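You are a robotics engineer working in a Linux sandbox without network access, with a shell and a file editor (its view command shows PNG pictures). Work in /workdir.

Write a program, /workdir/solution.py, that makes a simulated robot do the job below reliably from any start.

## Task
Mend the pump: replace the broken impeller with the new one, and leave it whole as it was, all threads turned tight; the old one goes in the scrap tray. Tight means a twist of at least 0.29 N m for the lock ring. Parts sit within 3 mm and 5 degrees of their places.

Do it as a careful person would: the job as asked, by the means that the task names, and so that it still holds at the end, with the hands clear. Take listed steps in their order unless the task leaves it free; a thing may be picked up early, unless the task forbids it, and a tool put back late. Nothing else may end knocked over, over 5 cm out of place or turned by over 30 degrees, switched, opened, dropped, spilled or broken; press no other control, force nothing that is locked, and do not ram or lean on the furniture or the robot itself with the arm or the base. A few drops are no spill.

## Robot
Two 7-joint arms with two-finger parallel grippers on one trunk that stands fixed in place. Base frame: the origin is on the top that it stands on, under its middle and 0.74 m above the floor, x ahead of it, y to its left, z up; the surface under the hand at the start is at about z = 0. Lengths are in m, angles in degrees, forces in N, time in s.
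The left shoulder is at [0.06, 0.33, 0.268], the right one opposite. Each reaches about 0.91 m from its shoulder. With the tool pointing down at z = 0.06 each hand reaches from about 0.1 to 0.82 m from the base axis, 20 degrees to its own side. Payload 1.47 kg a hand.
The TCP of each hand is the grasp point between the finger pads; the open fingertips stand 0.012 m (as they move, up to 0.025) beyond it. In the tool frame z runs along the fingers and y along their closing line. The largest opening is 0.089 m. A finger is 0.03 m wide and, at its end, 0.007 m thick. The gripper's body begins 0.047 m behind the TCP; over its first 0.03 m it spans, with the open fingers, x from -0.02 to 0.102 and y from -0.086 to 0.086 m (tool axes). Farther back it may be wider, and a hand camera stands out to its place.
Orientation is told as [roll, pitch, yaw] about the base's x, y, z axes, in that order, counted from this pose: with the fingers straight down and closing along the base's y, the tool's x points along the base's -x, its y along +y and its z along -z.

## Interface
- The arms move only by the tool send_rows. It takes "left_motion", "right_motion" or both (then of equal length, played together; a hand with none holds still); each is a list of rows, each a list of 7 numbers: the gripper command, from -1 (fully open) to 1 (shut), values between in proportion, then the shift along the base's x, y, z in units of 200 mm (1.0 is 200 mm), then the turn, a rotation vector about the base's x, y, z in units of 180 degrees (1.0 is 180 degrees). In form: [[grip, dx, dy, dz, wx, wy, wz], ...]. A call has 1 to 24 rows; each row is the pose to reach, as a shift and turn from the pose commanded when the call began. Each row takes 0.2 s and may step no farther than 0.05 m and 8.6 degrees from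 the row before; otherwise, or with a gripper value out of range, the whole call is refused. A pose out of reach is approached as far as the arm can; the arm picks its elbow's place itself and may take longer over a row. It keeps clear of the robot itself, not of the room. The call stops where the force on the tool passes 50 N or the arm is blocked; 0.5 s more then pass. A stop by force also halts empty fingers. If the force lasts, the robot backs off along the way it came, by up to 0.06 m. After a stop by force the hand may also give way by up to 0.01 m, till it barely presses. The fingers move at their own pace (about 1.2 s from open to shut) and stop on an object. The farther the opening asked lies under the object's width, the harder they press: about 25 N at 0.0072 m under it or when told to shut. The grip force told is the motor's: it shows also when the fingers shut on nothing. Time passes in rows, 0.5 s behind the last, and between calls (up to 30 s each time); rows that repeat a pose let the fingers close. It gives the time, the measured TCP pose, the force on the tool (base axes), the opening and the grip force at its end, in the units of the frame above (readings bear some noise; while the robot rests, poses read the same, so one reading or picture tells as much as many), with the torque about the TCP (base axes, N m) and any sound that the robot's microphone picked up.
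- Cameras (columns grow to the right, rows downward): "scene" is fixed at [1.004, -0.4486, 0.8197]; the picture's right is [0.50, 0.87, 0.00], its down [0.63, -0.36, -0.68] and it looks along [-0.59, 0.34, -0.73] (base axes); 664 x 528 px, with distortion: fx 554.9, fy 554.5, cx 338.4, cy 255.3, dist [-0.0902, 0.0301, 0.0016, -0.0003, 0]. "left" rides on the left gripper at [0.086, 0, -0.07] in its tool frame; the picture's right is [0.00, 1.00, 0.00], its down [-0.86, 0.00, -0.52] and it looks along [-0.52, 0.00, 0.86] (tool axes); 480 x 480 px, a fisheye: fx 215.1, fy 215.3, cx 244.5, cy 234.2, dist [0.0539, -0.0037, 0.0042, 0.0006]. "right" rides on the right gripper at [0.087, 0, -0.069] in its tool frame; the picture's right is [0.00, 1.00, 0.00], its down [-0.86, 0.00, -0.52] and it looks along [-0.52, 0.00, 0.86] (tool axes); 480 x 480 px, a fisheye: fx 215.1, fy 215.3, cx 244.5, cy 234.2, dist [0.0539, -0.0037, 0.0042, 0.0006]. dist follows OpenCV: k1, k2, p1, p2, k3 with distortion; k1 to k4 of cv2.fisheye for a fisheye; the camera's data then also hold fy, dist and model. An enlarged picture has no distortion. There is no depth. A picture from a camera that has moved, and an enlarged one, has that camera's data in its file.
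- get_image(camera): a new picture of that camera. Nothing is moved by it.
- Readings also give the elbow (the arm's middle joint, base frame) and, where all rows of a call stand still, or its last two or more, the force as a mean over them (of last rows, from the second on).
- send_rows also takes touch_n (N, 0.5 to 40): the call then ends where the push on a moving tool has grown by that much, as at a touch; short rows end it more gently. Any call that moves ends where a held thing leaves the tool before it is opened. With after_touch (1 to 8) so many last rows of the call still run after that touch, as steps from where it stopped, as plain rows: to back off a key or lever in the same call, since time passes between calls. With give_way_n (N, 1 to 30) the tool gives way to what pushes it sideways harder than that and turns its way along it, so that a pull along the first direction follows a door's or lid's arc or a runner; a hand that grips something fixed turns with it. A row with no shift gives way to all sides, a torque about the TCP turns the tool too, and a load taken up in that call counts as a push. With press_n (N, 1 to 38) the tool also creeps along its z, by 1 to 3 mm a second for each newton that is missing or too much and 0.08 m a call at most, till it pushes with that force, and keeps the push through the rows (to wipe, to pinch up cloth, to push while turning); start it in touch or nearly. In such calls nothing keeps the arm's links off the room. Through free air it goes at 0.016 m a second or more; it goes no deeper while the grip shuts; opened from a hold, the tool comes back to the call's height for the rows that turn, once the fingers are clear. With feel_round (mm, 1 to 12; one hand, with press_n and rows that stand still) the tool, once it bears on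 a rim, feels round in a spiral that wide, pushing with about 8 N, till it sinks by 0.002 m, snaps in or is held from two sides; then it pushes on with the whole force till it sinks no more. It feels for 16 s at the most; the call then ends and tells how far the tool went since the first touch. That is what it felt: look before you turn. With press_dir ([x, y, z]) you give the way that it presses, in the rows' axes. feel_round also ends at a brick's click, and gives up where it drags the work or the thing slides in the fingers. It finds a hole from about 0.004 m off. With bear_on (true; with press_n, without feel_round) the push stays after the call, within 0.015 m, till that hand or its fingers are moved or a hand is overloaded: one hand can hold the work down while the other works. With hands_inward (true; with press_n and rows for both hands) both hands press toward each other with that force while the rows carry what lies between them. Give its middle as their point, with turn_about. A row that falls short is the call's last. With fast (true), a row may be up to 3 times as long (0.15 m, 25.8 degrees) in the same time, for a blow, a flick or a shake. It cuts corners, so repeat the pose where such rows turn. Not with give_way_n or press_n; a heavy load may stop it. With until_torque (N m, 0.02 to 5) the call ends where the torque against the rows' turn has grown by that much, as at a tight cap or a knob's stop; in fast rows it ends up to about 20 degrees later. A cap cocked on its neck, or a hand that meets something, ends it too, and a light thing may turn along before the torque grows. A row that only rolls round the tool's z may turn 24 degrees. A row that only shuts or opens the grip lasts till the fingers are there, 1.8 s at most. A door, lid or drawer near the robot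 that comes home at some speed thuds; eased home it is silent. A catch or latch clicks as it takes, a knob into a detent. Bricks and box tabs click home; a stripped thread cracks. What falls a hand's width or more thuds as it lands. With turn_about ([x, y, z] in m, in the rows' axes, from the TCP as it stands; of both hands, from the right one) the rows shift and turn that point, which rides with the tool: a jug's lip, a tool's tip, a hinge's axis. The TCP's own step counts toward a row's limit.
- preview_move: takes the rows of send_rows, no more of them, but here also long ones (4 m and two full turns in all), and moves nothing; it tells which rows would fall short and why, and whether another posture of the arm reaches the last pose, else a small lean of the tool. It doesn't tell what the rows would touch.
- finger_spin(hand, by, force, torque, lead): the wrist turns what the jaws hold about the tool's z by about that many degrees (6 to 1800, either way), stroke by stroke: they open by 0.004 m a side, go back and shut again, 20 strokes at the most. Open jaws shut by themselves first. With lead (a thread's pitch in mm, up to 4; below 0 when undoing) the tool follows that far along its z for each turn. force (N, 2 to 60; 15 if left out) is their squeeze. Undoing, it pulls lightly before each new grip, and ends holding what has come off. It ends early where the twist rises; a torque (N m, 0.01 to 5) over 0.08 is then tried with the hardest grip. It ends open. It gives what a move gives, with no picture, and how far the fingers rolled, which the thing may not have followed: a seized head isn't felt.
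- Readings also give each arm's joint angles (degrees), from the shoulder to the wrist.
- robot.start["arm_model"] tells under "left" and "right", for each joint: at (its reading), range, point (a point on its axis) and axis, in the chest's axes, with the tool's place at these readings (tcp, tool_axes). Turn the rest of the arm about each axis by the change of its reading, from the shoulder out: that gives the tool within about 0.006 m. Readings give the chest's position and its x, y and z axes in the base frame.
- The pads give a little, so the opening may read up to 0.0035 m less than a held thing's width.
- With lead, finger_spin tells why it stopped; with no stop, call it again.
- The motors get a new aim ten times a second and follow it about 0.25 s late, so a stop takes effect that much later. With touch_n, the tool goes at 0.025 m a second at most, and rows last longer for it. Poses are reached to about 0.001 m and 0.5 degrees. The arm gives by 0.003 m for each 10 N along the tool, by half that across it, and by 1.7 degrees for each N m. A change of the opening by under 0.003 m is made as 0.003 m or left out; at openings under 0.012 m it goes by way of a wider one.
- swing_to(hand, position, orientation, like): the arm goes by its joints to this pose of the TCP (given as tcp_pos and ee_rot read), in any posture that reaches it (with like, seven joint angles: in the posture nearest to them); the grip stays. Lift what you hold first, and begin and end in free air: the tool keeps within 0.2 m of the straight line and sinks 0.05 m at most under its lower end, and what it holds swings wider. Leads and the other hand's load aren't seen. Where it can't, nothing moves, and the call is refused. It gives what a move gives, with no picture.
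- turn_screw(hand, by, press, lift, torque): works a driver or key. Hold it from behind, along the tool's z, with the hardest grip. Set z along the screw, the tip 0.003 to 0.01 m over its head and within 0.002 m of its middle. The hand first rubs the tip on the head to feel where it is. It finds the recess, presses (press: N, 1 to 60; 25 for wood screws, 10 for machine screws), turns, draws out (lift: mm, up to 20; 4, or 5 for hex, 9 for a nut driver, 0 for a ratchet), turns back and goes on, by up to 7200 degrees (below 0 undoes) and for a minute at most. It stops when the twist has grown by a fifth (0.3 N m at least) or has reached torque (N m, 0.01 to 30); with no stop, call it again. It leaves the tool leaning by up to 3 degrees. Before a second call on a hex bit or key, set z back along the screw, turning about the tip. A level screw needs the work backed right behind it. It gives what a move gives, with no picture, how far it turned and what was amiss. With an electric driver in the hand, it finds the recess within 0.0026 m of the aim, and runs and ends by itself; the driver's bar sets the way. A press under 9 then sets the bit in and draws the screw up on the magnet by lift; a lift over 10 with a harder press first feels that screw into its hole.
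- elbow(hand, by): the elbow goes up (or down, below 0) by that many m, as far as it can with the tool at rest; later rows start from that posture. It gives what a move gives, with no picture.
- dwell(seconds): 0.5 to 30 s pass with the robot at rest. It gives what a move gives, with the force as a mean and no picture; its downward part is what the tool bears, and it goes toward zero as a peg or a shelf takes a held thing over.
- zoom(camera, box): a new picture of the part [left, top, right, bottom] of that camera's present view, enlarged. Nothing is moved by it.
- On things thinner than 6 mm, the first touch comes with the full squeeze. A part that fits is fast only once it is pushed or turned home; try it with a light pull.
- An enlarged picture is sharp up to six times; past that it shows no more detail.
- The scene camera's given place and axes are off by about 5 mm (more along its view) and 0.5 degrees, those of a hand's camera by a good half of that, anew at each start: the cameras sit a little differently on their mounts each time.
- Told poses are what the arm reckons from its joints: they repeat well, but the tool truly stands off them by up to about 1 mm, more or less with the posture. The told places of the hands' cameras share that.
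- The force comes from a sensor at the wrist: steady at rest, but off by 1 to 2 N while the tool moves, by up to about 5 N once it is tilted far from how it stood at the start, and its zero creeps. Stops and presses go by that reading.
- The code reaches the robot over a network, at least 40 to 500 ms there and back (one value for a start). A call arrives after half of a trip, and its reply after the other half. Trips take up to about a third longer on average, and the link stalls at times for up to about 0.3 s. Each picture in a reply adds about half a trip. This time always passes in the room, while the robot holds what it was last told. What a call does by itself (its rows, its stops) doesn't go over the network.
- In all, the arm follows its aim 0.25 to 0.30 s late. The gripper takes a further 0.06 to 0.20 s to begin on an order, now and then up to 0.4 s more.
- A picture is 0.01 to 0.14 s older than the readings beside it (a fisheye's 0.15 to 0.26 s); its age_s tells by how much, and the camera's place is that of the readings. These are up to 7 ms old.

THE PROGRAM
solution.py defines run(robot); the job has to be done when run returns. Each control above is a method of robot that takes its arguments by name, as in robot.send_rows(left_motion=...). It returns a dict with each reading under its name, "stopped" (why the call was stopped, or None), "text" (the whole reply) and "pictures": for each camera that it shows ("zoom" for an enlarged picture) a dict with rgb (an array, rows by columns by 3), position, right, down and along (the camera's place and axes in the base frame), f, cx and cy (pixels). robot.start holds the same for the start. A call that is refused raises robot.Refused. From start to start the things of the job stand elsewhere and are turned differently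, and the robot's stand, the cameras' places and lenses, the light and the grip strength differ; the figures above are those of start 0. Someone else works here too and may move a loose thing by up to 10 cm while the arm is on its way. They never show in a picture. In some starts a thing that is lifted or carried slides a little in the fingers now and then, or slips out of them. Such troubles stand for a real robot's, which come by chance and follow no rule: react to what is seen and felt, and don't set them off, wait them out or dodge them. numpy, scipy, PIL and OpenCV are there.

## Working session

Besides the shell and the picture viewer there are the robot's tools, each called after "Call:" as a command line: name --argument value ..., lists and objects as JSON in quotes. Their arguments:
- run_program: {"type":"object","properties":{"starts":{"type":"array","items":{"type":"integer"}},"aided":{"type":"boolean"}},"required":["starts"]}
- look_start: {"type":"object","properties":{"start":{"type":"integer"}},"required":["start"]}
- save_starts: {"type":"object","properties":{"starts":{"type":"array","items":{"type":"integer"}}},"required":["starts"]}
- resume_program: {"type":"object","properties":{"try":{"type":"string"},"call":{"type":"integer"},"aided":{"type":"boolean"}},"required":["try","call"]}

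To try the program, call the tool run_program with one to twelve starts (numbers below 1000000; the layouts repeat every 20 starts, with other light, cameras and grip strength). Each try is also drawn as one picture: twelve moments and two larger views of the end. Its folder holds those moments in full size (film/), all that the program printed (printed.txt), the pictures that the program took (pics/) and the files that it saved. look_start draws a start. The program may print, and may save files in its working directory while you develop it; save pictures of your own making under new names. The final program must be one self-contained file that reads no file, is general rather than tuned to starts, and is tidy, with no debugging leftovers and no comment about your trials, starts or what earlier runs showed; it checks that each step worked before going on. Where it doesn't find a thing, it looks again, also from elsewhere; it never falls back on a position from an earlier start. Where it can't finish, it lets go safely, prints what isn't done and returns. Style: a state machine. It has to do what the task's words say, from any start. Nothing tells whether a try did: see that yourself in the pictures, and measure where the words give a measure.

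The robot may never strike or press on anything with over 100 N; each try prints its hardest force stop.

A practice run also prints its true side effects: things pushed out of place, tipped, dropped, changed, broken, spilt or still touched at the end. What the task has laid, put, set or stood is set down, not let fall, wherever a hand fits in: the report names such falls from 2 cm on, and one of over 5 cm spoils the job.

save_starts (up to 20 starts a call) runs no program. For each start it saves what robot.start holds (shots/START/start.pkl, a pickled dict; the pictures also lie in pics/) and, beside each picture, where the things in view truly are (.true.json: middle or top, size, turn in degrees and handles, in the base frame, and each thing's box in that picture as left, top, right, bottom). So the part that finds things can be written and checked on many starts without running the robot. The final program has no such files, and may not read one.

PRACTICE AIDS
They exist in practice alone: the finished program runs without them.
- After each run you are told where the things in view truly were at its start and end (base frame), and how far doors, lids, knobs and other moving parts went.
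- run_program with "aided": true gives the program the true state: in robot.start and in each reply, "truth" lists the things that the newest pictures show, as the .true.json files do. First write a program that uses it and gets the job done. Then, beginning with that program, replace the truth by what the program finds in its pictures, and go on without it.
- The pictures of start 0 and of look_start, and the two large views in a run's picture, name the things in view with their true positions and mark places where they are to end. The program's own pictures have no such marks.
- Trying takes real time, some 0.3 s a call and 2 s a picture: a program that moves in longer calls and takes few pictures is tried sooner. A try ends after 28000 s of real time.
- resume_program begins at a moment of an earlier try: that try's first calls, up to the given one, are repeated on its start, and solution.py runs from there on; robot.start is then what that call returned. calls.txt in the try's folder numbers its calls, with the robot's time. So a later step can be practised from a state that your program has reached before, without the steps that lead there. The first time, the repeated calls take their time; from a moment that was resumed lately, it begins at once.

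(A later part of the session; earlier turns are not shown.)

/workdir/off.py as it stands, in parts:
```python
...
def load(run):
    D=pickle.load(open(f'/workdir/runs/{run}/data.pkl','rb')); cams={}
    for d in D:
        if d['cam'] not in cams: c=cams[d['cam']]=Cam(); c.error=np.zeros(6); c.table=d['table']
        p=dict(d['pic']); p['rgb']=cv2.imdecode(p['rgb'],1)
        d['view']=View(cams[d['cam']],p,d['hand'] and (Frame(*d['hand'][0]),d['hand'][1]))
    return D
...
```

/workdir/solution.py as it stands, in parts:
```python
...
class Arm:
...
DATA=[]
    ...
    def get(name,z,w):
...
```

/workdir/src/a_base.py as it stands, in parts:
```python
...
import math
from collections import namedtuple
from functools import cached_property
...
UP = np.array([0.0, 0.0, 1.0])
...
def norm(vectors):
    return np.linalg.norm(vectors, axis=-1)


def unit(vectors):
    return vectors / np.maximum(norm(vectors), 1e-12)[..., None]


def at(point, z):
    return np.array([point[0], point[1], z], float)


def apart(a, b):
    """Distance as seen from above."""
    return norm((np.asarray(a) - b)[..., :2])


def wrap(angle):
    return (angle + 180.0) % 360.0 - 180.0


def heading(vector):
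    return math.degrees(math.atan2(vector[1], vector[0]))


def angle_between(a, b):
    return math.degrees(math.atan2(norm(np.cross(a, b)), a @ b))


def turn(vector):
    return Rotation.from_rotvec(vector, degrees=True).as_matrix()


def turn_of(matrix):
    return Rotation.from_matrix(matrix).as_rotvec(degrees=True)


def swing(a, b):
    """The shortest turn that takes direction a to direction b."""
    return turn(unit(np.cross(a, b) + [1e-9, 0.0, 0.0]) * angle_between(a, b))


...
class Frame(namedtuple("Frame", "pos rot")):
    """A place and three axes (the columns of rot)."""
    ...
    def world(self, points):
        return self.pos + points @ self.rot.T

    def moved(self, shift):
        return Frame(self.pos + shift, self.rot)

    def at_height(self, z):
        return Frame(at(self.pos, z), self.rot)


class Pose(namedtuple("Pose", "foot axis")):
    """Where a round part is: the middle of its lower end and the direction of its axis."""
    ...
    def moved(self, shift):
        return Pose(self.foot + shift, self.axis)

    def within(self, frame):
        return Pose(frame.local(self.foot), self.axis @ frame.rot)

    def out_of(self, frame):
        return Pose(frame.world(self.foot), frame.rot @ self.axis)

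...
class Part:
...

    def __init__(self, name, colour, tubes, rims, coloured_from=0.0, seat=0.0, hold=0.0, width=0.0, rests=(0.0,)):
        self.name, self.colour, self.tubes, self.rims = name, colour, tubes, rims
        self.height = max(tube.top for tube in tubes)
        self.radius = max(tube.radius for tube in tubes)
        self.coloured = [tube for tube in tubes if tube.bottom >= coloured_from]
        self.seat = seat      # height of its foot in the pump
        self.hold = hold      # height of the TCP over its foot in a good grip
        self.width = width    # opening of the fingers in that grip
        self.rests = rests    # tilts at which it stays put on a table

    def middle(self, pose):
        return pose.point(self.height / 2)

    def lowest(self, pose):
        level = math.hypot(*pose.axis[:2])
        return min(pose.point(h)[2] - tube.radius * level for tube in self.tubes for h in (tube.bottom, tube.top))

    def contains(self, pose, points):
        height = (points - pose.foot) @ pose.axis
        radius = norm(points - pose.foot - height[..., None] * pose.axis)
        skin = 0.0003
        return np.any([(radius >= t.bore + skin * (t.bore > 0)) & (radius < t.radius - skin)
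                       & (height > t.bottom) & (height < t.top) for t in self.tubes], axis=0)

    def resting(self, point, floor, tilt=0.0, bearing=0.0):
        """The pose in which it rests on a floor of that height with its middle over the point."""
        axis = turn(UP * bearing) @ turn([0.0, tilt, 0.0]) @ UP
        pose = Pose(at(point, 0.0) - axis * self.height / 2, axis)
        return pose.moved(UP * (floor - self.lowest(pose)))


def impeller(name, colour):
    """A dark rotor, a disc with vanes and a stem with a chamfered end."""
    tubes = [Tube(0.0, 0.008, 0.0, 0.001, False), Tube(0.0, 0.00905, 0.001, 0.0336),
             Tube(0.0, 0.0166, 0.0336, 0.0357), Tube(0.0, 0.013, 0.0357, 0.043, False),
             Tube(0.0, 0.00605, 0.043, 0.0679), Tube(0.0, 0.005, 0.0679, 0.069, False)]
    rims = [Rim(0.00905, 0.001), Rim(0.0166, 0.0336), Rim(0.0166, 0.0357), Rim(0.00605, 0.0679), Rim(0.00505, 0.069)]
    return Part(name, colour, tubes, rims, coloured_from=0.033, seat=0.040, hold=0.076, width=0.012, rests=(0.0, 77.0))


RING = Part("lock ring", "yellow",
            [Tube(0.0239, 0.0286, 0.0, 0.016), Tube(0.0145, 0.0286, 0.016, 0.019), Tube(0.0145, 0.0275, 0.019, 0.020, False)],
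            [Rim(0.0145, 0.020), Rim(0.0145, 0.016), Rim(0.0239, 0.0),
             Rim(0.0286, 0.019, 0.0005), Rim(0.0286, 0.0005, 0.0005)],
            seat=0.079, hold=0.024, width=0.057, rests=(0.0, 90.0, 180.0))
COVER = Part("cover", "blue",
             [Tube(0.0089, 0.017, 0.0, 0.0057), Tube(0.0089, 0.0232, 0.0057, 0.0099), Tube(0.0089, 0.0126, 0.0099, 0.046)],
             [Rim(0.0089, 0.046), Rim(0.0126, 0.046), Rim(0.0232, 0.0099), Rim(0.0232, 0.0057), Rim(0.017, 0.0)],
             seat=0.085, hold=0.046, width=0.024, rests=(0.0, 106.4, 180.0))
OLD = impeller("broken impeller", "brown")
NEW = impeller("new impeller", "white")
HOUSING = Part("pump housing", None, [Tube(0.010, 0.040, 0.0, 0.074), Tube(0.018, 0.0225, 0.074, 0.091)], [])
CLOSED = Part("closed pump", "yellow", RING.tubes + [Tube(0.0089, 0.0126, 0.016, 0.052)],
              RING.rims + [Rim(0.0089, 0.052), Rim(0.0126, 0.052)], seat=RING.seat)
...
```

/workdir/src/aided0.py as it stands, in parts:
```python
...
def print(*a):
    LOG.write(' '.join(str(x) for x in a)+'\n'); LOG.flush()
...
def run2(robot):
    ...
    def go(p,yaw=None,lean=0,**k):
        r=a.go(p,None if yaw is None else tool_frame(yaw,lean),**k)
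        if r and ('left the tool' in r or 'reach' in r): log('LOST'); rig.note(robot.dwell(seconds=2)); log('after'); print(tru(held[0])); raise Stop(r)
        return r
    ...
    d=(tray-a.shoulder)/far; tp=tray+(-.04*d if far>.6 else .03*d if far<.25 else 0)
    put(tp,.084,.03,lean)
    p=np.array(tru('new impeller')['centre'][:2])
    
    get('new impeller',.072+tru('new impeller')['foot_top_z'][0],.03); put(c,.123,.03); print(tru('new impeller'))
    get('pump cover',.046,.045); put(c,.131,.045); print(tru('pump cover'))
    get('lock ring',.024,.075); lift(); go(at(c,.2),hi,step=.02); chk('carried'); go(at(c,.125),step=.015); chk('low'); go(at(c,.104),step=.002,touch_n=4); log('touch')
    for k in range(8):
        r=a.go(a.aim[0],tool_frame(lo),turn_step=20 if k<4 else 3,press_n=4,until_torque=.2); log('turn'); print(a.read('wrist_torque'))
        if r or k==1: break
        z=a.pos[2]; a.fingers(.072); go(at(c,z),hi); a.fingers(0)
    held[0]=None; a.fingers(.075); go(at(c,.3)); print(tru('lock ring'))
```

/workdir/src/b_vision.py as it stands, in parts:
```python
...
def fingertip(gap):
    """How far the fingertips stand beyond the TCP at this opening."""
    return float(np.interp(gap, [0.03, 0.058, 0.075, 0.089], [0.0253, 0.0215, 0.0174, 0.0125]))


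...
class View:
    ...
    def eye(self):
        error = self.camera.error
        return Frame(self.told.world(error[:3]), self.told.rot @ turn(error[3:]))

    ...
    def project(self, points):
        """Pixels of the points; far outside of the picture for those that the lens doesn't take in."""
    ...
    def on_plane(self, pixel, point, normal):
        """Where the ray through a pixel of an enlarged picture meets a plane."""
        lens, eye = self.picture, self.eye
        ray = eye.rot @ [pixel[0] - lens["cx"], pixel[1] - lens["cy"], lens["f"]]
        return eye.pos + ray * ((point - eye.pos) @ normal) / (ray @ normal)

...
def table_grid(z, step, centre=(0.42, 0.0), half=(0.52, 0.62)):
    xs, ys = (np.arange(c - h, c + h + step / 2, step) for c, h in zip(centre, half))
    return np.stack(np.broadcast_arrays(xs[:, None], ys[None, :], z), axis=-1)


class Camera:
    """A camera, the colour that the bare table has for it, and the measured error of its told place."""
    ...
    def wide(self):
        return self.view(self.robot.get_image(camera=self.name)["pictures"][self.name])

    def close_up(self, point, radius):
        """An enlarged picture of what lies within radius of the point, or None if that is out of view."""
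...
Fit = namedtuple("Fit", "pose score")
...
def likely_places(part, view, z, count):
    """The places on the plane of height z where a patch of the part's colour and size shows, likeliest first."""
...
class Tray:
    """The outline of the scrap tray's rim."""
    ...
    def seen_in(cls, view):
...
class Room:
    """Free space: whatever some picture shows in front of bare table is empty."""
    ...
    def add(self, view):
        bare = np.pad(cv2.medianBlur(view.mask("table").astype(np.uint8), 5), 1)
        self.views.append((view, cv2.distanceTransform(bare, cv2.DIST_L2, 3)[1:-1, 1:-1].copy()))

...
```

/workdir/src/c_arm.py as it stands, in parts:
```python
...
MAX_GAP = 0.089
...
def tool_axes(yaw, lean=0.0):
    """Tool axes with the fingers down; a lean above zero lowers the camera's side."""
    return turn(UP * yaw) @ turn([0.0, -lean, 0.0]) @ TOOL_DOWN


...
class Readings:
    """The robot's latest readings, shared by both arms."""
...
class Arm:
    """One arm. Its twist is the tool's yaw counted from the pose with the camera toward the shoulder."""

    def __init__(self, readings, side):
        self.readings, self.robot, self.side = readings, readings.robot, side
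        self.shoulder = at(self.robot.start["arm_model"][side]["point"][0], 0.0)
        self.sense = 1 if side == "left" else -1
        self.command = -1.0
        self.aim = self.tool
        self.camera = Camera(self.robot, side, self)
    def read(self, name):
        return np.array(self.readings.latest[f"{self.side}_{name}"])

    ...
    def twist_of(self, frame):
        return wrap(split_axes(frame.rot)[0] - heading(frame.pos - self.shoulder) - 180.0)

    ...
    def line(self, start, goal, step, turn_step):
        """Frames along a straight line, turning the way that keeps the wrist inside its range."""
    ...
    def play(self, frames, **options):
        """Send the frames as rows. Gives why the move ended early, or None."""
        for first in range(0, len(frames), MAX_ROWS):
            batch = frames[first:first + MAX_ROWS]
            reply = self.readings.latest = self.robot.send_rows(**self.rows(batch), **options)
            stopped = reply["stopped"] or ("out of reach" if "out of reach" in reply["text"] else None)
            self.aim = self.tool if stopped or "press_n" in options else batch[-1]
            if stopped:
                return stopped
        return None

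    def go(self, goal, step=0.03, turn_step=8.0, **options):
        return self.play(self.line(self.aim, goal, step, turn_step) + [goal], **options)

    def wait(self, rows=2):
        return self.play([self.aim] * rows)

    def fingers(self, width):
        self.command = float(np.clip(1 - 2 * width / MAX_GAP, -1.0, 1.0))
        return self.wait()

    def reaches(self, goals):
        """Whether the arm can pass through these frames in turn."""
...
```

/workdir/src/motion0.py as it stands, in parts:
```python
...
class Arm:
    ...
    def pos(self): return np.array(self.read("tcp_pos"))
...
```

View /workdir/view/a.png

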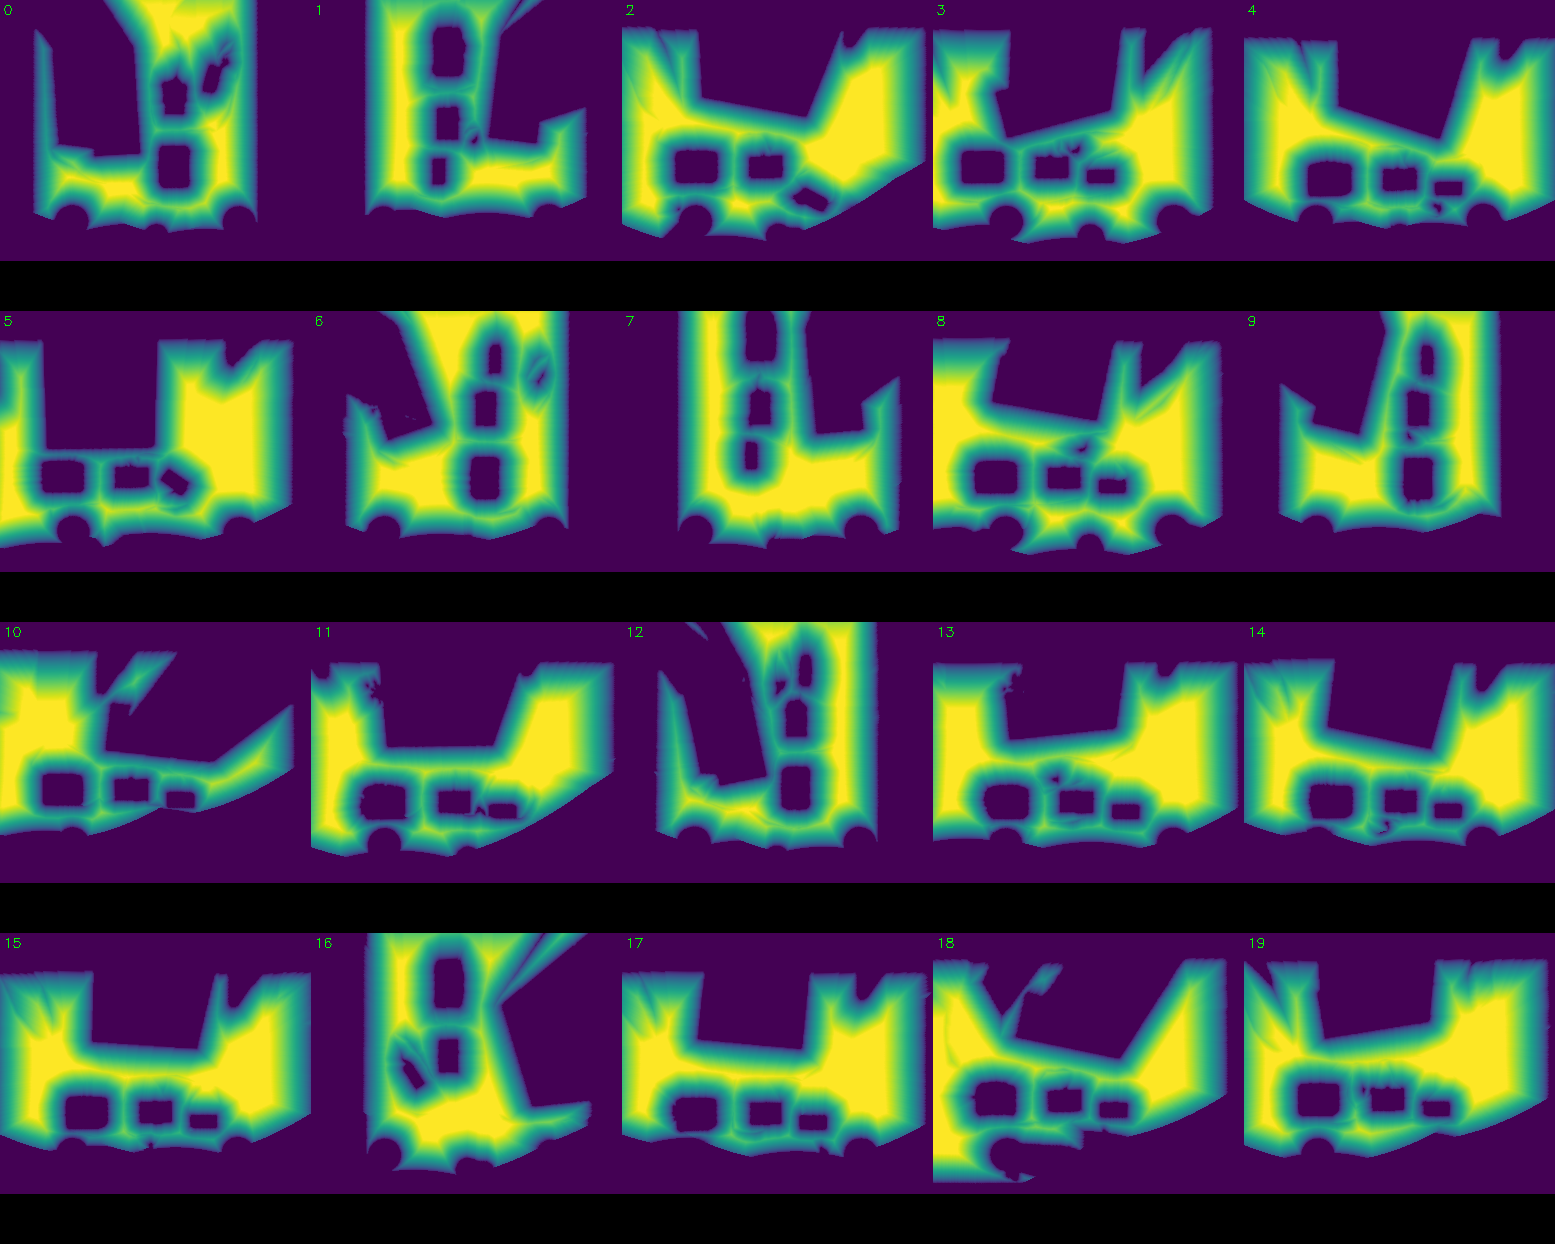

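```bash
cd /workdir && python3 - <<'E'
s=open('src/c_arm.py').read()
s=s.replace("Its twist is the tool's yaw counted from the pose with the camera toward the shoulder.","Its twist is the tool's yaw, counted from the pose with the camera on the side away from the shoulder.")
s=s.replace('''    def fingers(self, width):''','''    def settle(self):
        """Trim out what the tool, at rest in free air, is off from its aim."""
        goal = self.aim
        for _ in range(5):
            shift, twist = goal.pos - self.tool.pos, turn_of(goal.rot @ self.tool.rot.T)
            if norm(shift) < 0.0003 and norm(twist) < 0.25:
                return
            gain = 0.9 if norm(shift) > 0.0015 else 0.6
            if self.play([Frame(goal.pos + gain * shift, turn(gain * twist) @ goal.rot)] * 2):
                return
            self.aim = goal

    def fingers(self, width):''')
open('src/c_arm.py','w').write(s)
s=open('src/a_base.py').read()
s=s.replace("from collections import namedtuple","from collections import Counter, namedtuple")
s=s.replace('''coloured_from=0.0, seat=0.0, hold=0.0, width=0.0, rests=(0.0,)):''','''coloured_from=0.0, seat=0.0, hold=0.0, width=0.0,
                 rests=(0.0,), rock=0.0):''')
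s=s.replace('''        self.rests = rests    # tilts at which it stays put on a table
''','''        self.rests = rests    # tilts at which it stays put on a table
        self.rock = rock      # how far off such a tilt it still rocks into it
''')
s=s.replace('''    def contains(self, pose, points):''','''    def highest(self, pose):
        return -self.lowest(Pose(-pose.foot, -pose.axis))

    def contains(self, pose, points):''')
s=s.replace("seat=0.040, hold=0.076, width=0.012, rests=(0.0, 77.0))","seat=0.040, hold=0.076, width=0.012,\n                rests=(0.0, 77.0), rock=7.0)")
s=s.replace("rests=(0.0, 90.0, 180.0))","rests=(0.0, 90.0, 180.0), rock=14.0)").replace("rests=(0.0, 106.4, 180.0))","rests=(0.0, 106.4), rock=28.0)")
open('src/a_base.py','w').write(s)
E
cat > src/d_job.py <<'E'


# ---------------------------------------------------------------------------- the job

ASIDE, TRAY, PUMP = "off the pump", "in the scrap tray", "in its place on the pump"
STEPS = [(RING, ASIDE), (COVER, ASIDE), (OLD, TRAY), (NEW, PUMP), (COVER, PUMP), (RING, PUMP)]

# Heights of a part's foot on its way in: clear of the pump, where the close fit begins, and where it is let go.
Entry = namedtuple("Entry", "above gate rest")
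ENTRIES = {NEW: Entry(0.103, 0.075, 0.040), COVER: Entry(0.121, 0.091, 0.085), RING: Entry(0.143, 0.095, 0.0855)}
FEELERS = 0.0008 * np.array([(0, 0), (1, 0), (-1, 0), (0, 1), (0, -1), (2, 0), (-2, 0),
                             (1, 1), (-1, -1), (1, -1), (-1, 1), (0, 2), (0, -2)])

TRAVEL = 0.19          # height of the TCP at which a held part clears the pump
LOOKOUT = 0.33         # height of the TCP at which the hand clears all that is on the table
SPARE = 0.019          # how much wider than a part the fingers open
TWISTS = (0, 30, -30, 60, -60, 90, -90, 120, -120)
LEANS = (0, -22, 22, -38)
LEAN_RANGE = (-50.0, 32.0)
STROKE = 130.0         # a stroke on the ring runs between these twists to either side
PITCH = 0.002
TIGHT = 0.29           # the least twist that counts as tight
TORQUE = 0.48          # the twist aimed at
SURE, LIKELY = 0.65, 0.52
MAX_VISITS = 15


class Slipped(Exception):
    """The held part has left the fingers."""


class Blocked(Exception):
    """A move didn't get to its goal."""


class Stuck(Exception):
    """The job can't be finished."""


def fingertips(frame, gap):
    tip = fingertip(gap)
    return frame.world(np.array([(x, y, tip) for x in (-0.015, 0.015) for y in (-gap / 2, gap / 2)]))


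def hand_points(frame, gap):
    """Points on the outside of the fingers, the gripper's body and its camera."""
    fingers = [(-0.015, 0.012, 0.02), (0.015, 0.012, 0.02), (0.0, 0.025, -0.005), (0.0, 0.042, -0.04)]
    body = [(0.1, 0.025, -0.05), (0.06, 0.015, -0.047), (0.12, 0.02, -0.08), (-0.06, 0.02, -0.13)]
    half = [(x, y + gap / 2, z) for x, y, z in fingers] + body
    return frame.world(np.array([(x, side * y, z) for x, y, z in half for side in (-1, 1)]))


class Job:
    """The state machine. Each state is a method that does one thing and returns the next state."""

    def __init__(self, robot):
        self.robot = robot
        readings = Readings(robot)
        self.main, self.helper = Arm(readings, "left"), Arm(readings, "right")
        self.arm = self.main      # the arm at work; the other one is parked
        self.scene = Camera(robot, "scene")
        self.room = Room()
        self.steps = list(STEPS)
        self.visits = Counter()
        self.pump = None          # the pump's axis, on the table
        self.tray = None
        self.known = {}           # where each part was last seen or put
        self.held = None          # the held part's pose in the tool's frame
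        self.bad_spots = []
        self.twist_reached = 0.0

    @property
    def part(self):
        return self.steps[0][0] if self.steps else RING

    def run(self):
        state, trouble = self.survey, None
        while state and not trouble:
            self.visits[len(self.steps), state.__name__] += 1
            try:
                if max(self.visits.values()) > MAX_VISITS:
                    raise Stuck(f"too many tries to {state.__name__.replace('_', ' ')}")
                state = state()
            except Slipped:
                state = self.recover
            except (Blocked, self.robot.Refused):
                state = self.back_off
            except Stuck as reason:
                trouble = reason
        if trouble:
            self.give_up(trouble)

    # ------------------------------------------------------------------------ states

    def survey(self):
        """Find the pump, give the work to the arm on its side and park the other one."""
        for arm in (self.main, self.helper):
            self.room.add(arm.camera.first)
        pose = self.search(CLOSED)
        if pose is None:
            raise Stuck("the pump is nowhere to be seen")
        self.known[CLOSED] = pose
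        if (pose.foot[1] < -0.02) == (self.main.side == "left"):
            self.main, self.helper = self.helper, self.main
        self.arm = self.helper
        self.take_over(self.main)
        return self.measure_pump

    def measure_pump(self):
        """Look round from over the pump, then measure its axis and the camera's place from all sides."""
        arm, pose = self.arm, self.known[CLOSED]
        arm.fingers(MAX_GAP)
        twist = math.copysign(120.0, arm.twist_of(arm.aim))
        views = []
        for height in (LOOKOUT, 0.2, 0.128):
            for share in (1, 0, -1):
                self.travel(arm.frame(at(pose.foot, height), share * twist), direct=share != 1 or height < TRAVEL)
                arm.wait()
                if height == LOOKOUT:
                    self.look_round(arm.camera)
                else:
                    views.append(arm.camera.close_up(CLOSED.middle(pose), 0.055))
            twist = -twist
            if height > TRAVEL:
                pose = self.sight(CLOSED, arm.camera, CLOSED.middle(pose)).pose
                if pose is None:
                    return self.survey
                pose = Pose(at(pose.foot, CLOSED.seat), UP)
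        pose, score = calibrate(views, pose)
        if score < SURE:
            return self.measure_pump
        self.pump = at(pose.foot, 0.0)
        self.known = {part: Pose(at(self.pump, part.seat), UP) for part in (RING, COVER, OLD)}
        return self.locate

    def locate(self):
        """See where the present step's part is, and tick the step off if it is where it belongs."""
        part, goal = self.steps[0]
        pose = self.search(part)
        if pose is None:
            raise Stuck(f"the {part.name} is nowhere to be seen")
        self.known[part] = pose
        if not self.has_arrived(part, pose, goal):
            return self.grasp
        self.steps.pop(0)
        return self.locate if self.steps else self.screw_on

    def grasp(self):
        """Come down on the part, looking on the way that it is still there, and shut the fingers on it."""
        part, pose = self.part, self.known[self.part]
        twist, lean = self.choose_grip(part, pose)
        arm = self.arm
        arm.fingers(part.width + SPARE)
        for last in (False, True):
            grip, hover = self.grip_frames(part, pose, twist, lean)
            if last:
                self.move(hover, 0.01)
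                arm.settle()
                if self.move(grip, 0.004, touch_n=5):
                    if norm(arm.tool.pos - grip.pos) > 0.006:
                        raise Blocked
                    self.move(arm.aim.moved(UP * 0.0015))
            elif self.travel(hover):
                raise Blocked
            if not self.is_seated(part, pose):
                seen = self.sight(part, arm.camera, part.middle(pose), pose, thorough=False).pose
                if seen is None or not self.is_near(part, seen, pose, 0.004 if last else 0.015):
                    return self.back_off
                pose = self.known[part] = seen
        arm.settle()
        if not self.shut_on(part):
            return self.back_off
        return self.unscrew if part is RING and self.is_seated(part, pose) else self.lift

    def unscrew(self):
        """Pull lightly at the ring; as long as it holds, undo it by another stroke."""
        arm = self.arm
        grip, before = arm.aim, arm.tool.pos[2]
        arm.play([grip.moved(UP * 0.003)] * 4)
        if arm.tool.pos[2] - before > 0.002:
            self.known[RING] = Pose(at(self.pump, arm.tool.pos[2] - RING.hold), UP)
            return self.lift
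        self.move(grip)
        arm.fingers(RING.width + SPARE)
        self.move(arm.frame(grip.pos, -STROKE))
        arm.settle()
        if not self.shut_on(RING):
            return self.back_off
        height = min(grip.pos[2] + PITCH * STROKE / 180, ENTRIES[RING].rest + RING.hold + 0.001)
        self.move(arm.frame(at(grip.pos, height), STROKE))
        return self.unscrew

    def lift(self):
        """Ease the part up and out, and bring it to the height for carrying."""
        start = self.arm.aim
        self.held = self.known[self.part].within(self.arm.tool)
        if self.move(start.moved(UP * 0.02), 0.004, touch_n=12):
            self.move(start)
            self.held = None
            return self.back_off
        self.move(start.moved(UP * 0.055), 0.01)
        self.move(start.at_height(TRAVEL), 0.02)
        return self.inspect

    def inspect(self):
        """Look at how the part sits in the fingers and decide where it goes."""
        goal = self.steps[0][1]
        measured = self.measure_grip()
        if goal == TRAY:
            return self.scrap
        if goal == PUMP and measured and self.arm is self.main and self.is_straight():
            return self.insert
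        return self.set_down

    def set_down(self):
        """Put the part on a free spot of the table, as upright as this grip allows."""
        lean, upright = self.resting_lean()
        foot_outward = 0.0 if self.held_angle() > 0 else 180.0
        for spot in self.free_spots():
            frames = [self.placing(spot, 0.0, twist, lean) for twist in TWISTS]
            costs = [abs(wrap(twist + (0.0 if upright else foot_outward))) / (300 if upright else 60) for twist in TWISTS]
            choice = self.easiest(frames, costs, self.part.width + SPARE, tries=4)
            if choice is not None:
                self.bad_spots.append(spot)
                self.travel(frames[choice].moved(UP * 0.03))
                self.lower_onto(0.0)
                self.bad_spots.pop()
                return self.let_go
        raise Stuck("there is no free spot on the table within reach")

    def scrap(self):
        """Put the part down in the tray, looking on the way that the tray is still there."""
        lean, _ = self.resting_lean()
        frame = self.tray and self.tray_frame(self.held, lean)
        if frame is None:
            return self.set_down
        spot = self.part.middle(self.held.out_of(frame))
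        for goal in (frame.at_height(TRAVEL), frame.moved(UP * (Tray.HEIGHT + 0.012))):
            self.travel(goal)
            self.tray = Tray.seen_in(self.arm.camera.wide())
            if self.tray is None or self.tray.depth(spot) < 0.022:
                return self.back_off
        self.lower_onto(Tray.FLOOR)
        return self.let_go

    def insert(self):
        """One try at lowering the part into its place; each further try aims a little aside."""
        arm, part, entry = self.arm, self.part, ENTRIES[self.part]
        tries = self.visits[len(self.steps), "insert"] - 1
        centre = (self.pump + at(self.known[COVER].foot, 0.0)) / 2 if part is RING else self.pump
        centre = centre + arm.frame(centre).rot[:, :2] @ FEELERS[tries % len(FEELERS)]
        self.travel(self.placing(centre, entry.above, 0.0, self.held_angle()))
        if not (self.measure_grip() and self.is_straight()):
            return self.set_down
        above = self.placing(centre, entry.above, 0.0, self.held_angle())
        self.move(above, 0.01)
        arm.settle()
        if not self.move(above.moved(UP * (entry.gate + 0.004 - entry.above)), 0.003, touch_n=4):
            arm.settle()
            bottom = above.moved(UP * (entry.rest - 0.004 - entry.above))
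            for _ in range(3):
                self.move(arm.aim.at_height(bottom.pos[2]), 0.0015, touch_n=3)
                depth = self.held.out_of(arm.tool).foot[2]
                if depth < entry.rest + 0.002 or depth > entry.gate - 0.003:
                    break
            if depth < entry.gate - 0.004:
                return self.let_go
        self.move(arm.aim.at_height(above.pos[2]), 0.006)
        return self.set_down if tries % 5 == 4 else self.insert

    def let_go(self):
        self.known[self.part] = self.held.out_of(self.arm.tool)
        self.held = None
        self.arm.fingers(self.part.width + SPARE)
        self.move(self.arm.aim.moved(UP * 0.04), 0.01)
        self.rise()
        return self.locate

    def screw_on(self):
        """One stroke of doing the ring up: briskly while it is far from home, then slowly till the twist rises."""
        arm = self.arm
        arm.fingers(RING.width + SPARE)
        start = arm.frame(at(self.pump, self.known[RING].foot[2] + RING.hold), STROKE)
        if self.travel(start, direct=apart(arm.aim.pos, self.pump) < 0.004):
            raise Blocked
        arm.settle()
        left = self.ring_height()
        if left is None or left > 0.004 and self.visits[0, "screw_on"] % 7 == 0:
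            return self.refit
        zero = self.wrist_twist()
        if not self.shut_on(RING):
            return self.back_off
        pace = 8.0 if left > 0.0024 else 1.0
        if self.move(arm.frame(start.pos, -STROKE), turn_step=pace, press_n=4, until_torque=0.15):
            for _ in range(12):
                self.twist_reached = self.wrist_twist() - zero
                if self.twist_reached > (TORQUE if left < 0.0024 else 0.12) or self.twist_reached < 0.08:
                    break
                self.move(Frame(arm.aim.pos, turn(-UP * 1.0) @ arm.aim.rot))
            if self.twist_reached > 0.12:
                return self.check
        return self.screw_on

    def check(self):
        """Let go of the ring and see that it sits as deep as at first, with the cover under it."""
        self.arm.fingers(RING.width + SPARE)
        self.move(self.arm.aim.at_height(0.15), 0.01)
        closed = Pose(at(self.pump, CLOSED.seat), UP)
        seen = self.sight(CLOSED, self.arm.camera, CLOSED.middle(closed), closed, thorough=False).pose
        left = self.ring_height()
        if seen is None or left is None or left > 0.0015 or seen.tilt > 3.0:
            return self.refit
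        return self.finish if self.twist_reached > 1.2 * TIGHT else self.screw_on

    def refit(self):
        """The ring doesn't go home: take it off again and start over from the cover."""
        self.steps = [(RING, ASIDE), (COVER, PUMP), (RING, PUMP)]
        self.visits = Counter({key: count for key, count in self.visits.items() if key[1] == "refit"})
        if self.visits[0, "refit"] > 2:
            raise Stuck("the lock ring doesn't go home")
        return self.back_off

    def finish(self):
        self.travel(self.arm.frame(at(self.pump, LOOKOUT)))
        print(f"The pump is mended; its lock ring was turned tight with {self.twist_reached:.2f} N m.")
        return None

    def recover(self):
        """The part has slipped out: let it come to rest and look for it under the hand."""
        below = self.part.middle(self.held.out_of(self.arm.tool))
        over_pump = apart(below, self.pump) < 0.01
        self.known[self.part] = self.part.resting(below, self.part.seat if over_pump else 0.0)
        self.held = None
        self.arm.wait(10)
        return self.back_off

    def back_off(self):
        """Rise clear of the work and take stock."""
        if self.held is None:
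            self.arm.fingers(max(self.arm.gap, self.part.width + SPARE))
        self.rise()
        if self.held is not None:
            return self.inspect
        if self.pump is None:
            return self.survey
        return self.locate if self.steps else self.screw_on

    def give_up(self, trouble):
        """Put down what is held, bring the hand clear and say what is left to do."""
        for action in ([self.set_down, self.let_go] if self.held is not None else [self.back_off]):
            try:
                action()
            except (Slipped, Blocked, Stuck, self.robot.Refused):
                break
        todo = [f"the {part.name} {goal}" for part, goal in self.steps] + ["the lock ring turned tight"]
        print(f"Stopped: {trouble}. Not done: {'; '.join(todo)}.")

    # ------------------------------------------------------------------------ moving

    def move(self, goal, step=0.03, **options):
        """Move the working arm in a line. Gives whether a touch or twist that was felt for ended the move."""
        stopped = self.arm.go(goal, step, **options)
        if self.held is not None and (self.arm.gap < self.part.width / 2 or "left the tool" in (stopped or "")):
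            raise Slipped
        if stopped and (stopped == "out of reach" or not {"touch_n", "until_torque"} & set(options)):
            raise Blocked
        return bool(stopped)

    def route(self, goal):
        """The way to a frame: up to a safe height, across, and down."""
        here = self.arm.aim
        across = max(goal.pos[2], TRAVEL, min(here.pos[2], LOOKOUT))
        return [here.at_height(max(here.pos[2], TRAVEL)), goal.at_height(across), goal]

    def travel(self, goal, direct=False):
        """Go to a frame, feeling the way where it is low. Gives whether the hand touched something."""
        step = 0.03 if self.held is None else 0.02
        direct |= apart(goal.pos, self.arm.aim.pos) < 0.004 and norm(turn_of(goal.rot @ self.arm.aim.rot.T)) < 9.0
        if not direct:
            for frame in self.route(goal)[:2]:
                if norm(frame.pos - self.arm.aim.pos) > 0.001 or norm(turn_of(frame.rot @ self.arm.aim.rot.T)) > 0.5:
                    self.move(frame, step)
        if goal.pos[2] > min(self.arm.aim.pos[2], TRAVEL) - 0.004:
            return self.move(goal, step)
        if self.arm.aim.pos[2] > TRAVEL + 0.02:
            self.move(goal.at_height(TRAVEL), step)
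        return self.move(goal, 0.005, touch_n=6)

    def rise(self):
        if self.arm.aim.pos[2] < TRAVEL - 0.001:
            self.move(self.arm.aim.at_height(TRAVEL), 0.03 if self.held is None else 0.01)
        self.arm.aim = self.arm.tool

    def take_over(self, arm):
        """Park the working arm, high up on its own side, and go on with this one."""
        if arm is not self.arm:
            idle = self.arm
            raised = idle.aim.at_height(max(idle.aim.pos[2], 0.38))
            for frame in (raised, idle.frame(raised.pos, 30 * idle.sense),
                          idle.frame((0.33, 0.8 * idle.shoulder[1], 0.42), 30 * idle.sense)):
                idle.go(frame)
            self.arm = arm

    def shut_on(self, part):
        self.arm.fingers(0.0)
        return abs(self.arm.gap - part.width) < 0.005

    def lower_onto(self, floor):
        """Lower the held part till it bears on the floor of that height."""
        self.measure_grip()
        for _ in range(3):
            above = self.part.lowest(self.held.out_of(self.arm.tool)) - floor
            if above > 0.012 and not self.move(self.arm.aim.moved(UP * (0.008 - above)), 0.004, touch_n=4):
                above = 0.008
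            if self.move(self.arm.aim.moved(-UP * (above + 0.008)), 0.002, touch_n=3):
                if self.part.lowest(self.held.out_of(self.arm.tool)) < floor + 0.005:
                    return
            self.measure_grip()
            if abs(self.part.lowest(self.held.out_of(self.arm.tool)) - floor) < 0.005:
                return
        raise Blocked

    def wrist_twist(self):
        """The torque about the vertical on the resting tool."""
        self.arm.wait(3)
        return float(self.arm.read("wrist_torque")[2])

    # ------------------------------------------------------------------------ planning

    def clearance(self, points):
        """For a table of points, how far the nearest thing is, not counting the present part."""
        pump = np.maximum(apart(points, self.pump) - 0.05, points[..., 2] - 0.09)
        parts = [norm(points - part.middle(pose)) - 0.035 for part, pose in self.known.items() if part is not self.part]
        return np.min([self.room.clearance(points), pump, points[..., 2] + 0.1, *parts], axis=0)

    def easiest(self, frames, costs, gap, tries):
        """The index of the cheapest frame that the arm reaches, counting in how crowded the hand is there."""
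        points = np.array([hand_points(frame, gap) for frame in frames])
        crowding = np.clip(1 - self.clearance(points) / 0.025, 0.0, 3.0) + 5 * (points[:, 8:, 2:] < 0.005).any(axis=1)
        for index in np.argsort(np.array(costs) + 8 * crowding.mean(axis=1))[:tries]:
            if self.arm.reaches(self.route(frames[index])):
                return index
        return None

    def grip_frames(self, part, pose, twist, lean):
        """The tool's frame for gripping the part, and the one from which it sets out for that."""
        gap = part.width + SPARE
        if pose.tilt < 35.0:
            way = UP if pose.tilt < 5.0 else pose.axis
            grip = self.arm.frame(pose.point(part.hold - 0.016) + way * 0.016, twist, lean)
            grip = Frame(grip.pos, swing(UP, way) @ grip.rot)
        else:
            way, point = UP, pose.point(part.hold - 0.013)
            rot = self.arm.frame(point, twist, lean).rot if pose.tilt > 160.0 else tool_axes(heading(pose.axis) + twist, lean)
            grip = Frame(point - 0.016 * rot[:, 2], rot)
        floor = max(part.lowest(pose), HOUSING.height if part in (OLD, NEW) and self.is_seated(part, pose) else 0.0)
        grip = grip.moved(way * max(0.0, floor + 0.002 - fingertips(grip, part.width)[:, 2].min()) / way[2])
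        hover = grip.moved(way * (part.highest(pose) + 0.01 - fingertips(grip, gap)[:, 2].min()) / way[2])
        return grip, hover

    def choose_grip(self, part, pose):
        """Choose the arm, and give the twist and lean with which it is to grip the part."""
        for_tray = self.steps[0][1] == TRAY
        if for_tray and self.tray is None and not any(self.look_round(camera) and self.tray for camera in self.lookouts()):
            raise Stuck("the scrap tray is nowhere to be seen")
        if pose.tilt < 35.0:
            options = [(twist, lean, abs(twist) / 300 + abs(lean) / 7) for lean in LEANS for twist in TWISTS]
        elif pose.tilt > 160.0:
            options = [(twist, LEAN_RANGE[0], abs(twist) / 300) for twist in TWISTS]
        else:
            options = [(0, LEAN_RANGE[0], 5.0 if for_tray else 0.0), (0, 0, 2.5), (180, 0, 3.0), (0, -22, 4.0), (180, -22, 4.0)]
        for arm in (self.main, self.helper):
            self.take_over(arm)
            grips = [self.grip_frames(part, pose, twist, lean)[0] for twist, lean, _ in options]
            costs = [cost for _, _, cost in options]
            if for_tray and pose.tilt < 35.0:
                suits = {lean: self.tray_frame(Pose(UP * part.hold, -UP), lean) is not None for lean in LEANS[:2]}
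                costs = [cost + 20 * (not suits.get(lean, False)) for _, lean, cost in options]
            choice = self.easiest(grips, costs, part.width + SPARE, tries=len(options))
            if choice is not None:
                return options[choice][:2]
        raise Stuck(f"the {part.name} is out of reach")

    def held_angle(self):
        """The lean of the tool that would make the held part upright."""
        return math.degrees(math.atan2(-self.held.axis[0], -self.held.axis[2]))

    def is_straight(self):
        """Whether the held part lies along the tool and is gripped well enough to be fitted."""
        return abs(self.held_angle()) < 7.0 and abs(self.held.foot[2] - self.part.hold - 0.003) < 0.009

    def resting_lean(self):
        """The lean with which to put the held part down, and whether it then ends upright."""
        angle = self.held_angle()
        for rest in self.part.rests:
            wanted = angle - math.copysign(rest, angle)
            lean = float(np.clip(wanted, *LEAN_RANGE))
            if abs(wanted - lean) <= self.part.rock:
                return lean, rest == 0.0
        return lean, False

    def placing(self, point, floor, twist, lean, held=None):
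        """The tool's frame that has the held part's middle over the point and its lowest edge on the floor."""
        frame = self.arm.frame(point, twist, lean)
        pose = (held or self.held).out_of(frame)
        return frame.moved(at(point - self.part.middle(pose), floor - self.part.lowest(pose)))

    def tray_frame(self, held, lean):
        """A frame within reach that puts a part held like that into the tray, as near its middle as can be."""
        inward = unit(self.arm.shoulder - self.tray.centre)
        for shift in (0.0, 0.015, -0.015, 0.03, -0.03, 0.042):
            spot = self.tray.centre + inward * shift
            frame = self.placing(spot, Tray.FLOOR, 0.0, lean, held)
            if self.tray.depth(spot) > 0.028 and self.arm.reaches([frame.at_height(TRAVEL), frame]):
                return frame
        return None

    def free_spots(self):
        """Spots on the bare table with room round them, handy for the main arm, best first."""
        grid = table_grid(0.01, 0.01)
        room = self.clearance(grid)
        merit = np.minimum(room, 0.1) - 0.08 * apart(grid, self.pump)
        for arm in (self.main, self.arm):
            merit -= 0.6 * np.maximum(abs(apart(grid, arm.shoulder) - 0.43) - 0.14, 0.0)
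        merit -= 0.4 * np.maximum(0.2 - grid[..., 0], 0.0) + 0.4 * np.maximum(-self.arm.sense * grid[..., 1] - 0.08, 0.0)
        usable = room > 0.045
        for spot in self.bad_spots:
            usable &= apart(grid, spot) > 0.05
        for _ in range(8):
            if usable.any():
                spot = at(grid[usable][merit[usable].argmax()], 0.0)
                usable &= apart(grid, spot) > 0.05
                yield spot

    # ------------------------------------------------------------------------ looking

    def is_seated(self, part, pose):
        """Whether the part sits straight on the pump's axis, no higher than where it is let go."""
        rest = ENTRIES[part].rest if part in ENTRIES else part.seat
        return apart(part.middle(pose), self.pump) < 0.004 and pose.foot[2] < rest + 0.0035 and pose.tilt < 4.5

    def has_arrived(self, part, pose, goal):
        if goal == PUMP:
            return self.is_seated(part, pose)
        if goal == ASIDE:
            return part.lowest(pose) < 0.03
        return self.tray is not None and self.tray.depth(part.middle(pose)) > 0.008 and part.lowest(pose) < 0.015

    @staticmethod
    def is_near(part, pose, other, distance):
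        return norm(part.middle(pose) - part.middle(other)) < distance and angle_between(pose.axis, other.axis) < 12.0

    def hiding(self, part):
        """The solids behind which some of the part may be hidden."""
        if self.pump is None:
            return []
        return [(HOUSING, Pose(self.pump, UP))] + [
            (other, pose) for other, pose in self.known.items() if other is not part and part is not CLOSED]

    def look_round(self, camera):
        view = camera.wide()
        if camera.arm:
            self.room.add(view)
            self.tray = Tray.seen_in(view) or self.tray
        return view

    def lookouts(self, near=None):
        """Bring one camera after another to a new view of the table."""
        if self.pump is None:
            yield from (self.main.camera, self.helper.camera, self.scene)
        centre = at((0.35, 0.0), 0.0) if self.pump is None else self.pump
        around = [centre + 0.17 * turn(UP * bearing)[:, 0] for bearing in (-90, 90, 180, 0)]
        plan = [(near, 0), (near, 110)] if near is not None else []
        plan += [(centre, twist) for twist in (0, 110, -110)] + [(point, twist) for point in around for twist in (0, 110)]
        for point, twist in plan:
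            frame = self.arm.frame(at(point, LOOKOUT), twist * self.arm.sense)
            if frame.pos[0] > 0.1 and self.arm.reaches(self.route(frame)):
                self.rise()
                self.move(self.arm.aim.at_height(max(self.arm.aim.pos[2], 0.28)))
                self.travel(frame)
                yield self.arm.camera
        yield from (self.scene, (self.helper if self.arm is self.main else self.main).camera)

    def search(self, part):
        """The part's pose: looked for where it was last known, then all over the table. None if it isn't found."""
        last = self.known.get(part)
        near = last and part.middle(last)
        if last and apart(near, self.arm.aim.pos) < 0.05:
            seen = self.sight(part, self.arm.camera, near, last)
            if seen.score > SURE:
                self.look_round(self.arm.camera)
                return seen.pose
        for camera in self.lookouts(near):
            view = self.look_round(camera)
            best = self.sight(part, camera, near, last) if last else Fit(None, 0.0)
            for place in likely_places(part, view, 0.1 if part is CLOSED else 0.03, 4):
                if best.score < SURE:
                    best = max(best, self.sight(part, camera, place), key=lambda fit: fit.score)
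            if best.pose is not None:
                return best.pose
        return None

    def guesses(self, part, view, point, expected):
        """Rounds of groups of poses that the part may have near the line of sight to the point, usual ones first."""
        def on(floor, tilt=0.0, bearing=0.0):
            pose = part.resting(point, floor, tilt, bearing)
            return pose.moved(view.on_plane(view.project(point), part.middle(pose), UP) - part.middle(pose))

        yield [[expected or on(part.seat if part is CLOSED else 0.0)]]
        if part is not CLOSED:
            floors, groups = [0.0, 0.018], []
            if apart(part.middle(on(0.08)), self.pump) < 0.07:
                floors += [0.075, HOUSING.height]
                groups += [[Pose(at(self.pump, z), UP)] for z in {part.seat, *ENTRIES.get(part, (0.075,))[-2:]}]
            for tilt in (*part.rests, 15.0, 35.0, 55.0):
                bearings = range(0, 360, 15 if tilt > 50 else 30) if 0 < tilt < 180 else [0]
                groups += [[on(floor, tilt, bearing) for bearing in bearings] for floor in floors]
            yield groups

    def sight(self, part, camera, point, expected=None, thorough=True):
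        """Take a close look at a point. Gives the part's pose if it is there, and how sure that is."""
        if camera.arm:
            camera.arm.wait(1)
        view = camera.close_up(point, 0.065 if thorough else 0.05)
        best = Fit(None, LIKELY)
        for groups in self.guesses(part, view, point, expected) if view else ():
            fit = best_fit(part, view, groups, [0.01, 0.01, 0.005, 4.0, 4.0, 4.0], 0.03, others=self.hiding(part))
            if fit.score > best.score and part.lowest(fit.pose) > -0.008:
                best = fit
            if best.score > SURE or not thorough:
                break
        return best if best.pose else Fit(None, 0.0)

    def measure_grip(self):
        """Look at where the held part sits between the fingers. Gives whether that could be made out."""
        self.arm.wait(1)
        part, tool = self.part, self.arm.tool
        view = self.arm.camera.close_up(part.middle(self.held.out_of(tool)), 0.047)
        if view is None:
            return False
        pinch = np.array([0.0, 0.0, 0.016])
        centred = self.held.moved(-pinch - [0.0, part.middle(self.held)[1], 0.0])
        best = Fit(None, LIKELY)
        for shifts, tilts in (((0.0,), (0.0,)), ((-0.006, -0.003, 0.0, 0.003, 0.006), (-20.0, -10.0, 0.0, 10.0, 20.0))):
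            groups = [[centred.out_of(Frame(pinch + [shift, 0.0, 0.0], turn([0.0, tilt, 0.0]))).out_of(tool)
                       for tilt in tilts] for shift in shifts]
            fit = best_fit(part, view, groups, [0.001, 0.005, 0.005, 3.0, 1.0, 1.0], 0.015,
                           tool.rot[:, [1, 2, 0]], self.hiding(part))
            best = max(best, fit, key=lambda fit: fit.score)
            if best.score > 0.8:
                break
        if best.pose:
            self.held = best.pose.within(tool)
        return best.pose is not None

    def ring_height(self):
        """How far the ring on the pump stands over its seat, or None if it isn't seen to sit straight there."""
        last = Pose(at(self.pump, self.known[RING].foot[2]), UP)
        self.arm.wait(1)
        view = self.arm.camera.close_up(RING.middle(last), 0.047)
        pose, score = best_fit(RING, view, [[last]], [0.0005, 0.003, 0.0005, 2.0, 2.0, 2.0], 0.008,
                               self.arm.tool.rot[:, [1, 2, 0]], self.hiding(RING))
        if score < LIKELY or pose.tilt > 4.5:
            return None
        self.known[RING] = pose
        return pose.foot[2] - RING.seat
E
cat > src/e_run.py <<'E'


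def run(robot):
    Job(robot).run()
E
cat > src/dev.py <<'E'


# ======== development harness ========
import pickle, time, traceback, os
np.set_printoptions(precision=1, suppress=True, linewidth=200)
LOG = open('log.txt', 'w'); DATA = []; TRUTH = {}; J = [None]
NAMES = {RING: 'lock ring', COVER: 'pump cover', OLD: 'broken impeller', NEW: 'new impeller', CLOSED: 'lock ring'}
def log(*a):
    LOG.write(' '.join(str(x) for x in a) + '\n'); LOG.flush()
def now():
    return J[0].main.readings.latest['t']
class Spy:
    def __init__(s, r): s.r = r; s.start = r.start; s.Refused = r.Refused; s.note(r.start)
    def note(s, x):
        for t in x.get('truth', []): TRUTH[t['name']] = t
    def __getattr__(s, n):
        f = getattr(s.r, n)
        def g(**k):
            try: x = f(**k)
            except s.Refused as e: log('      REFUSED', n, str(e)[:200]); raise
            s.note(x)
            if n == 'send_rows':
                ex = [l for l in x['text'].split('\n') if not l.startswith(('left_', 'right_', 'chest', 't:', 'left joints', 'right joints'))]
                sd = 'left' if 'left_motion' in k else 'right'
                if x['stopped'] or any(w in x['text'] for w in ('reach', 'sound', 'thud', 'click', 'crack')): log('      !', x['t'], x[sd + '_tcp_pos'], x[sd + '_wrist_force'], x[sd + '_wrist_torque'], [e[:150] for e in ex])
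            if n == 'preview_move' and 'fall short' in x['text']: log('      preview:', x['text'][:140].replace('\n', ' '))
            return x
        return g
def terr(part, pose):
    t = TRUTH.get(NAMES[part])
    if pose is None: return 'none' + (f" truth {t['centre']} {t['tilt']}" if t else '')
    m = pose.point(.01) if part is CLOSED else part.middle(pose)
    return f"mid {m*1000} tilt {pose.tilt:.1f}" + (f" ERR {(m-t['centre'])*1000} ttilt {t['tilt']}" if t else '')
def keep(tag, v, part, extra):
    p = dict(v.picture); p['rgb'] = cv2.imencode('.jpg', p['rgb'][..., ::-1], [1, 97])[1]
    DATA.append(dict(tag=tag, jpg=1, pic=p, hand=(tuple(v.hand[0]), v.hand[1]) if v.hand else None, table=v.camera.table, error=v.camera.error, name=NAMES[part], closed=part is CLOSED, truth=TRUTH.get(NAMES[part]), pump=J[0].pump, cam=v.camera.name, **extra))
_best = best_fit
def best_fit(part, view, groups, leeway, reach, axes=np.eye(3), others=()):
    t = time.time(); f = _best(part, view, groups, leeway, reach, axes, others)
    if DATA and DATA[-1].get('id') == id(view): DATA[-1]['fits'].append((f.pose and tuple(f.pose), f.score))
    else: keep('fit', view, part, dict(id=id(view), fits=[(f.pose and tuple(f.pose), f.score)], first=tuple(groups[0][0]), others=[(o.name, tuple(p)) for o, p in others])); J.append(view)
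    log(f"    fit#{len(DATA)-1} {part.name} {view.camera.name} n{sum(map(len,groups))} sc {f.score:.2f} {terr(part, f.pose)} ({time.time()-t:.1f}s)")
    return f
def spy_state(name):
    f = getattr(Job, name)
    def g(self, *a):
        if name != 'give_up': log(f"{now():6.1f} {name.upper()} [{len(self.steps)}] {self.arm.side} tcp {self.arm.tool.pos*1000} tw {self.arm.twist_of(self.arm.tool):.0f} gap {self.arm.gap}" + (f" held {self.held.foot*1000} ang {self.held_angle():.1f}" if self.held is not None else ''))
        try:
            if name in HOOKS: HOOKS[name](self)
            return f(self, *a)
        except (Slipped, Blocked, Stuck) as e:
            log('   EXC', type(e).__name__, e, [f'{x.name}:{x.lineno}' for x in traceback.extract_tb(e.__traceback__)[1:]]); raise
    g.__name__ = name; setattr(Job, name, g)
for _n in 'survey measure_pump locate grasp unscrew lift inspect set_down scrap insert let_go screw_on check refit finish recover back_off give_up'.split(): spy_state(_n)
def spy_result(name, fmt):
    f = getattr(Job, name)
    def g(self, *a, **k):
        r = f(self, *a, **k); log('   ', name, fmt(self, r)); return r
    setattr(Job, name, g)
spy_result('choose_grip', lambda s, r: f'{s.arm.side} {r}')
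spy_result('wrist_twist', lambda s, r: f'{r} tw {s.arm.twist_of(s.arm.tool):.1f} z {s.arm.tool.pos[2]}')
spy_result('ring_height', lambda s, r: r and round(r * 1000, 2))
spy_result('measure_grip', lambda s, r: f'{r} {s.held.foot*1000} {s.held_angle():.1f}')
_cal = calibrate
def calibrate(v, g):
    r = _cal(v, g); log('    calibrated', round(r.score, 2), terr(CLOSED, r.pose), v[0].camera.error * [1000, 1000, 1000, 10, 10, 10]); return r
HOOKS = {}
def run(robot):
    job = J[0] = Job(Spy(robot))
    try: job.run()
    except Exception: log(traceback.format_exc()); raise
    finally:
        pickle.dump(DATA, open('data.pkl', 'wb'))
        c = Counter()
        for (k, n), v in job.visits.items(): c[n] += v
        print({n: c[n] for n in ('grasp', 'set_down', 'insert', 'screw_on', 'recover', 'back_off') if c[n]})
E
cat > build.sh <<'E'
#!/bin/bash
# ./build.sh            final program;  ./build.sh dev [hookfile]  with harness
cd /workdir
if [ "$1" = dev ]; then cat src/a_base.py src/b_vision.py src/c_arm.py src/d_job.py src/dev.py $2 > solution.py; else cat src/a_base.py src/b_vision.py src/c_arm.py src/d_job.py src/e_run.py > solution.py; fi
mkdir -p /tmp/chk && cp solution.py /tmp/chk/s.py && cd /tmp/chk && python3 -c "import s" && wc -l s.py
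E
chmod +x build.sh && ./build.sh dev && python3 -c "
import pickle; d=pickle.load(open('shots/0/start.pkl','rb')); print(d['arm_model']['left']['range'])"
```

```text
1426 s.py
[[-175.0, 175.0], [-116.0, 118.0], [-175.0, 175.0], [-3.0, 181.0], [-175.0, 175.0], [-95.0, 178.0], [-175.0, 175.0]]
```

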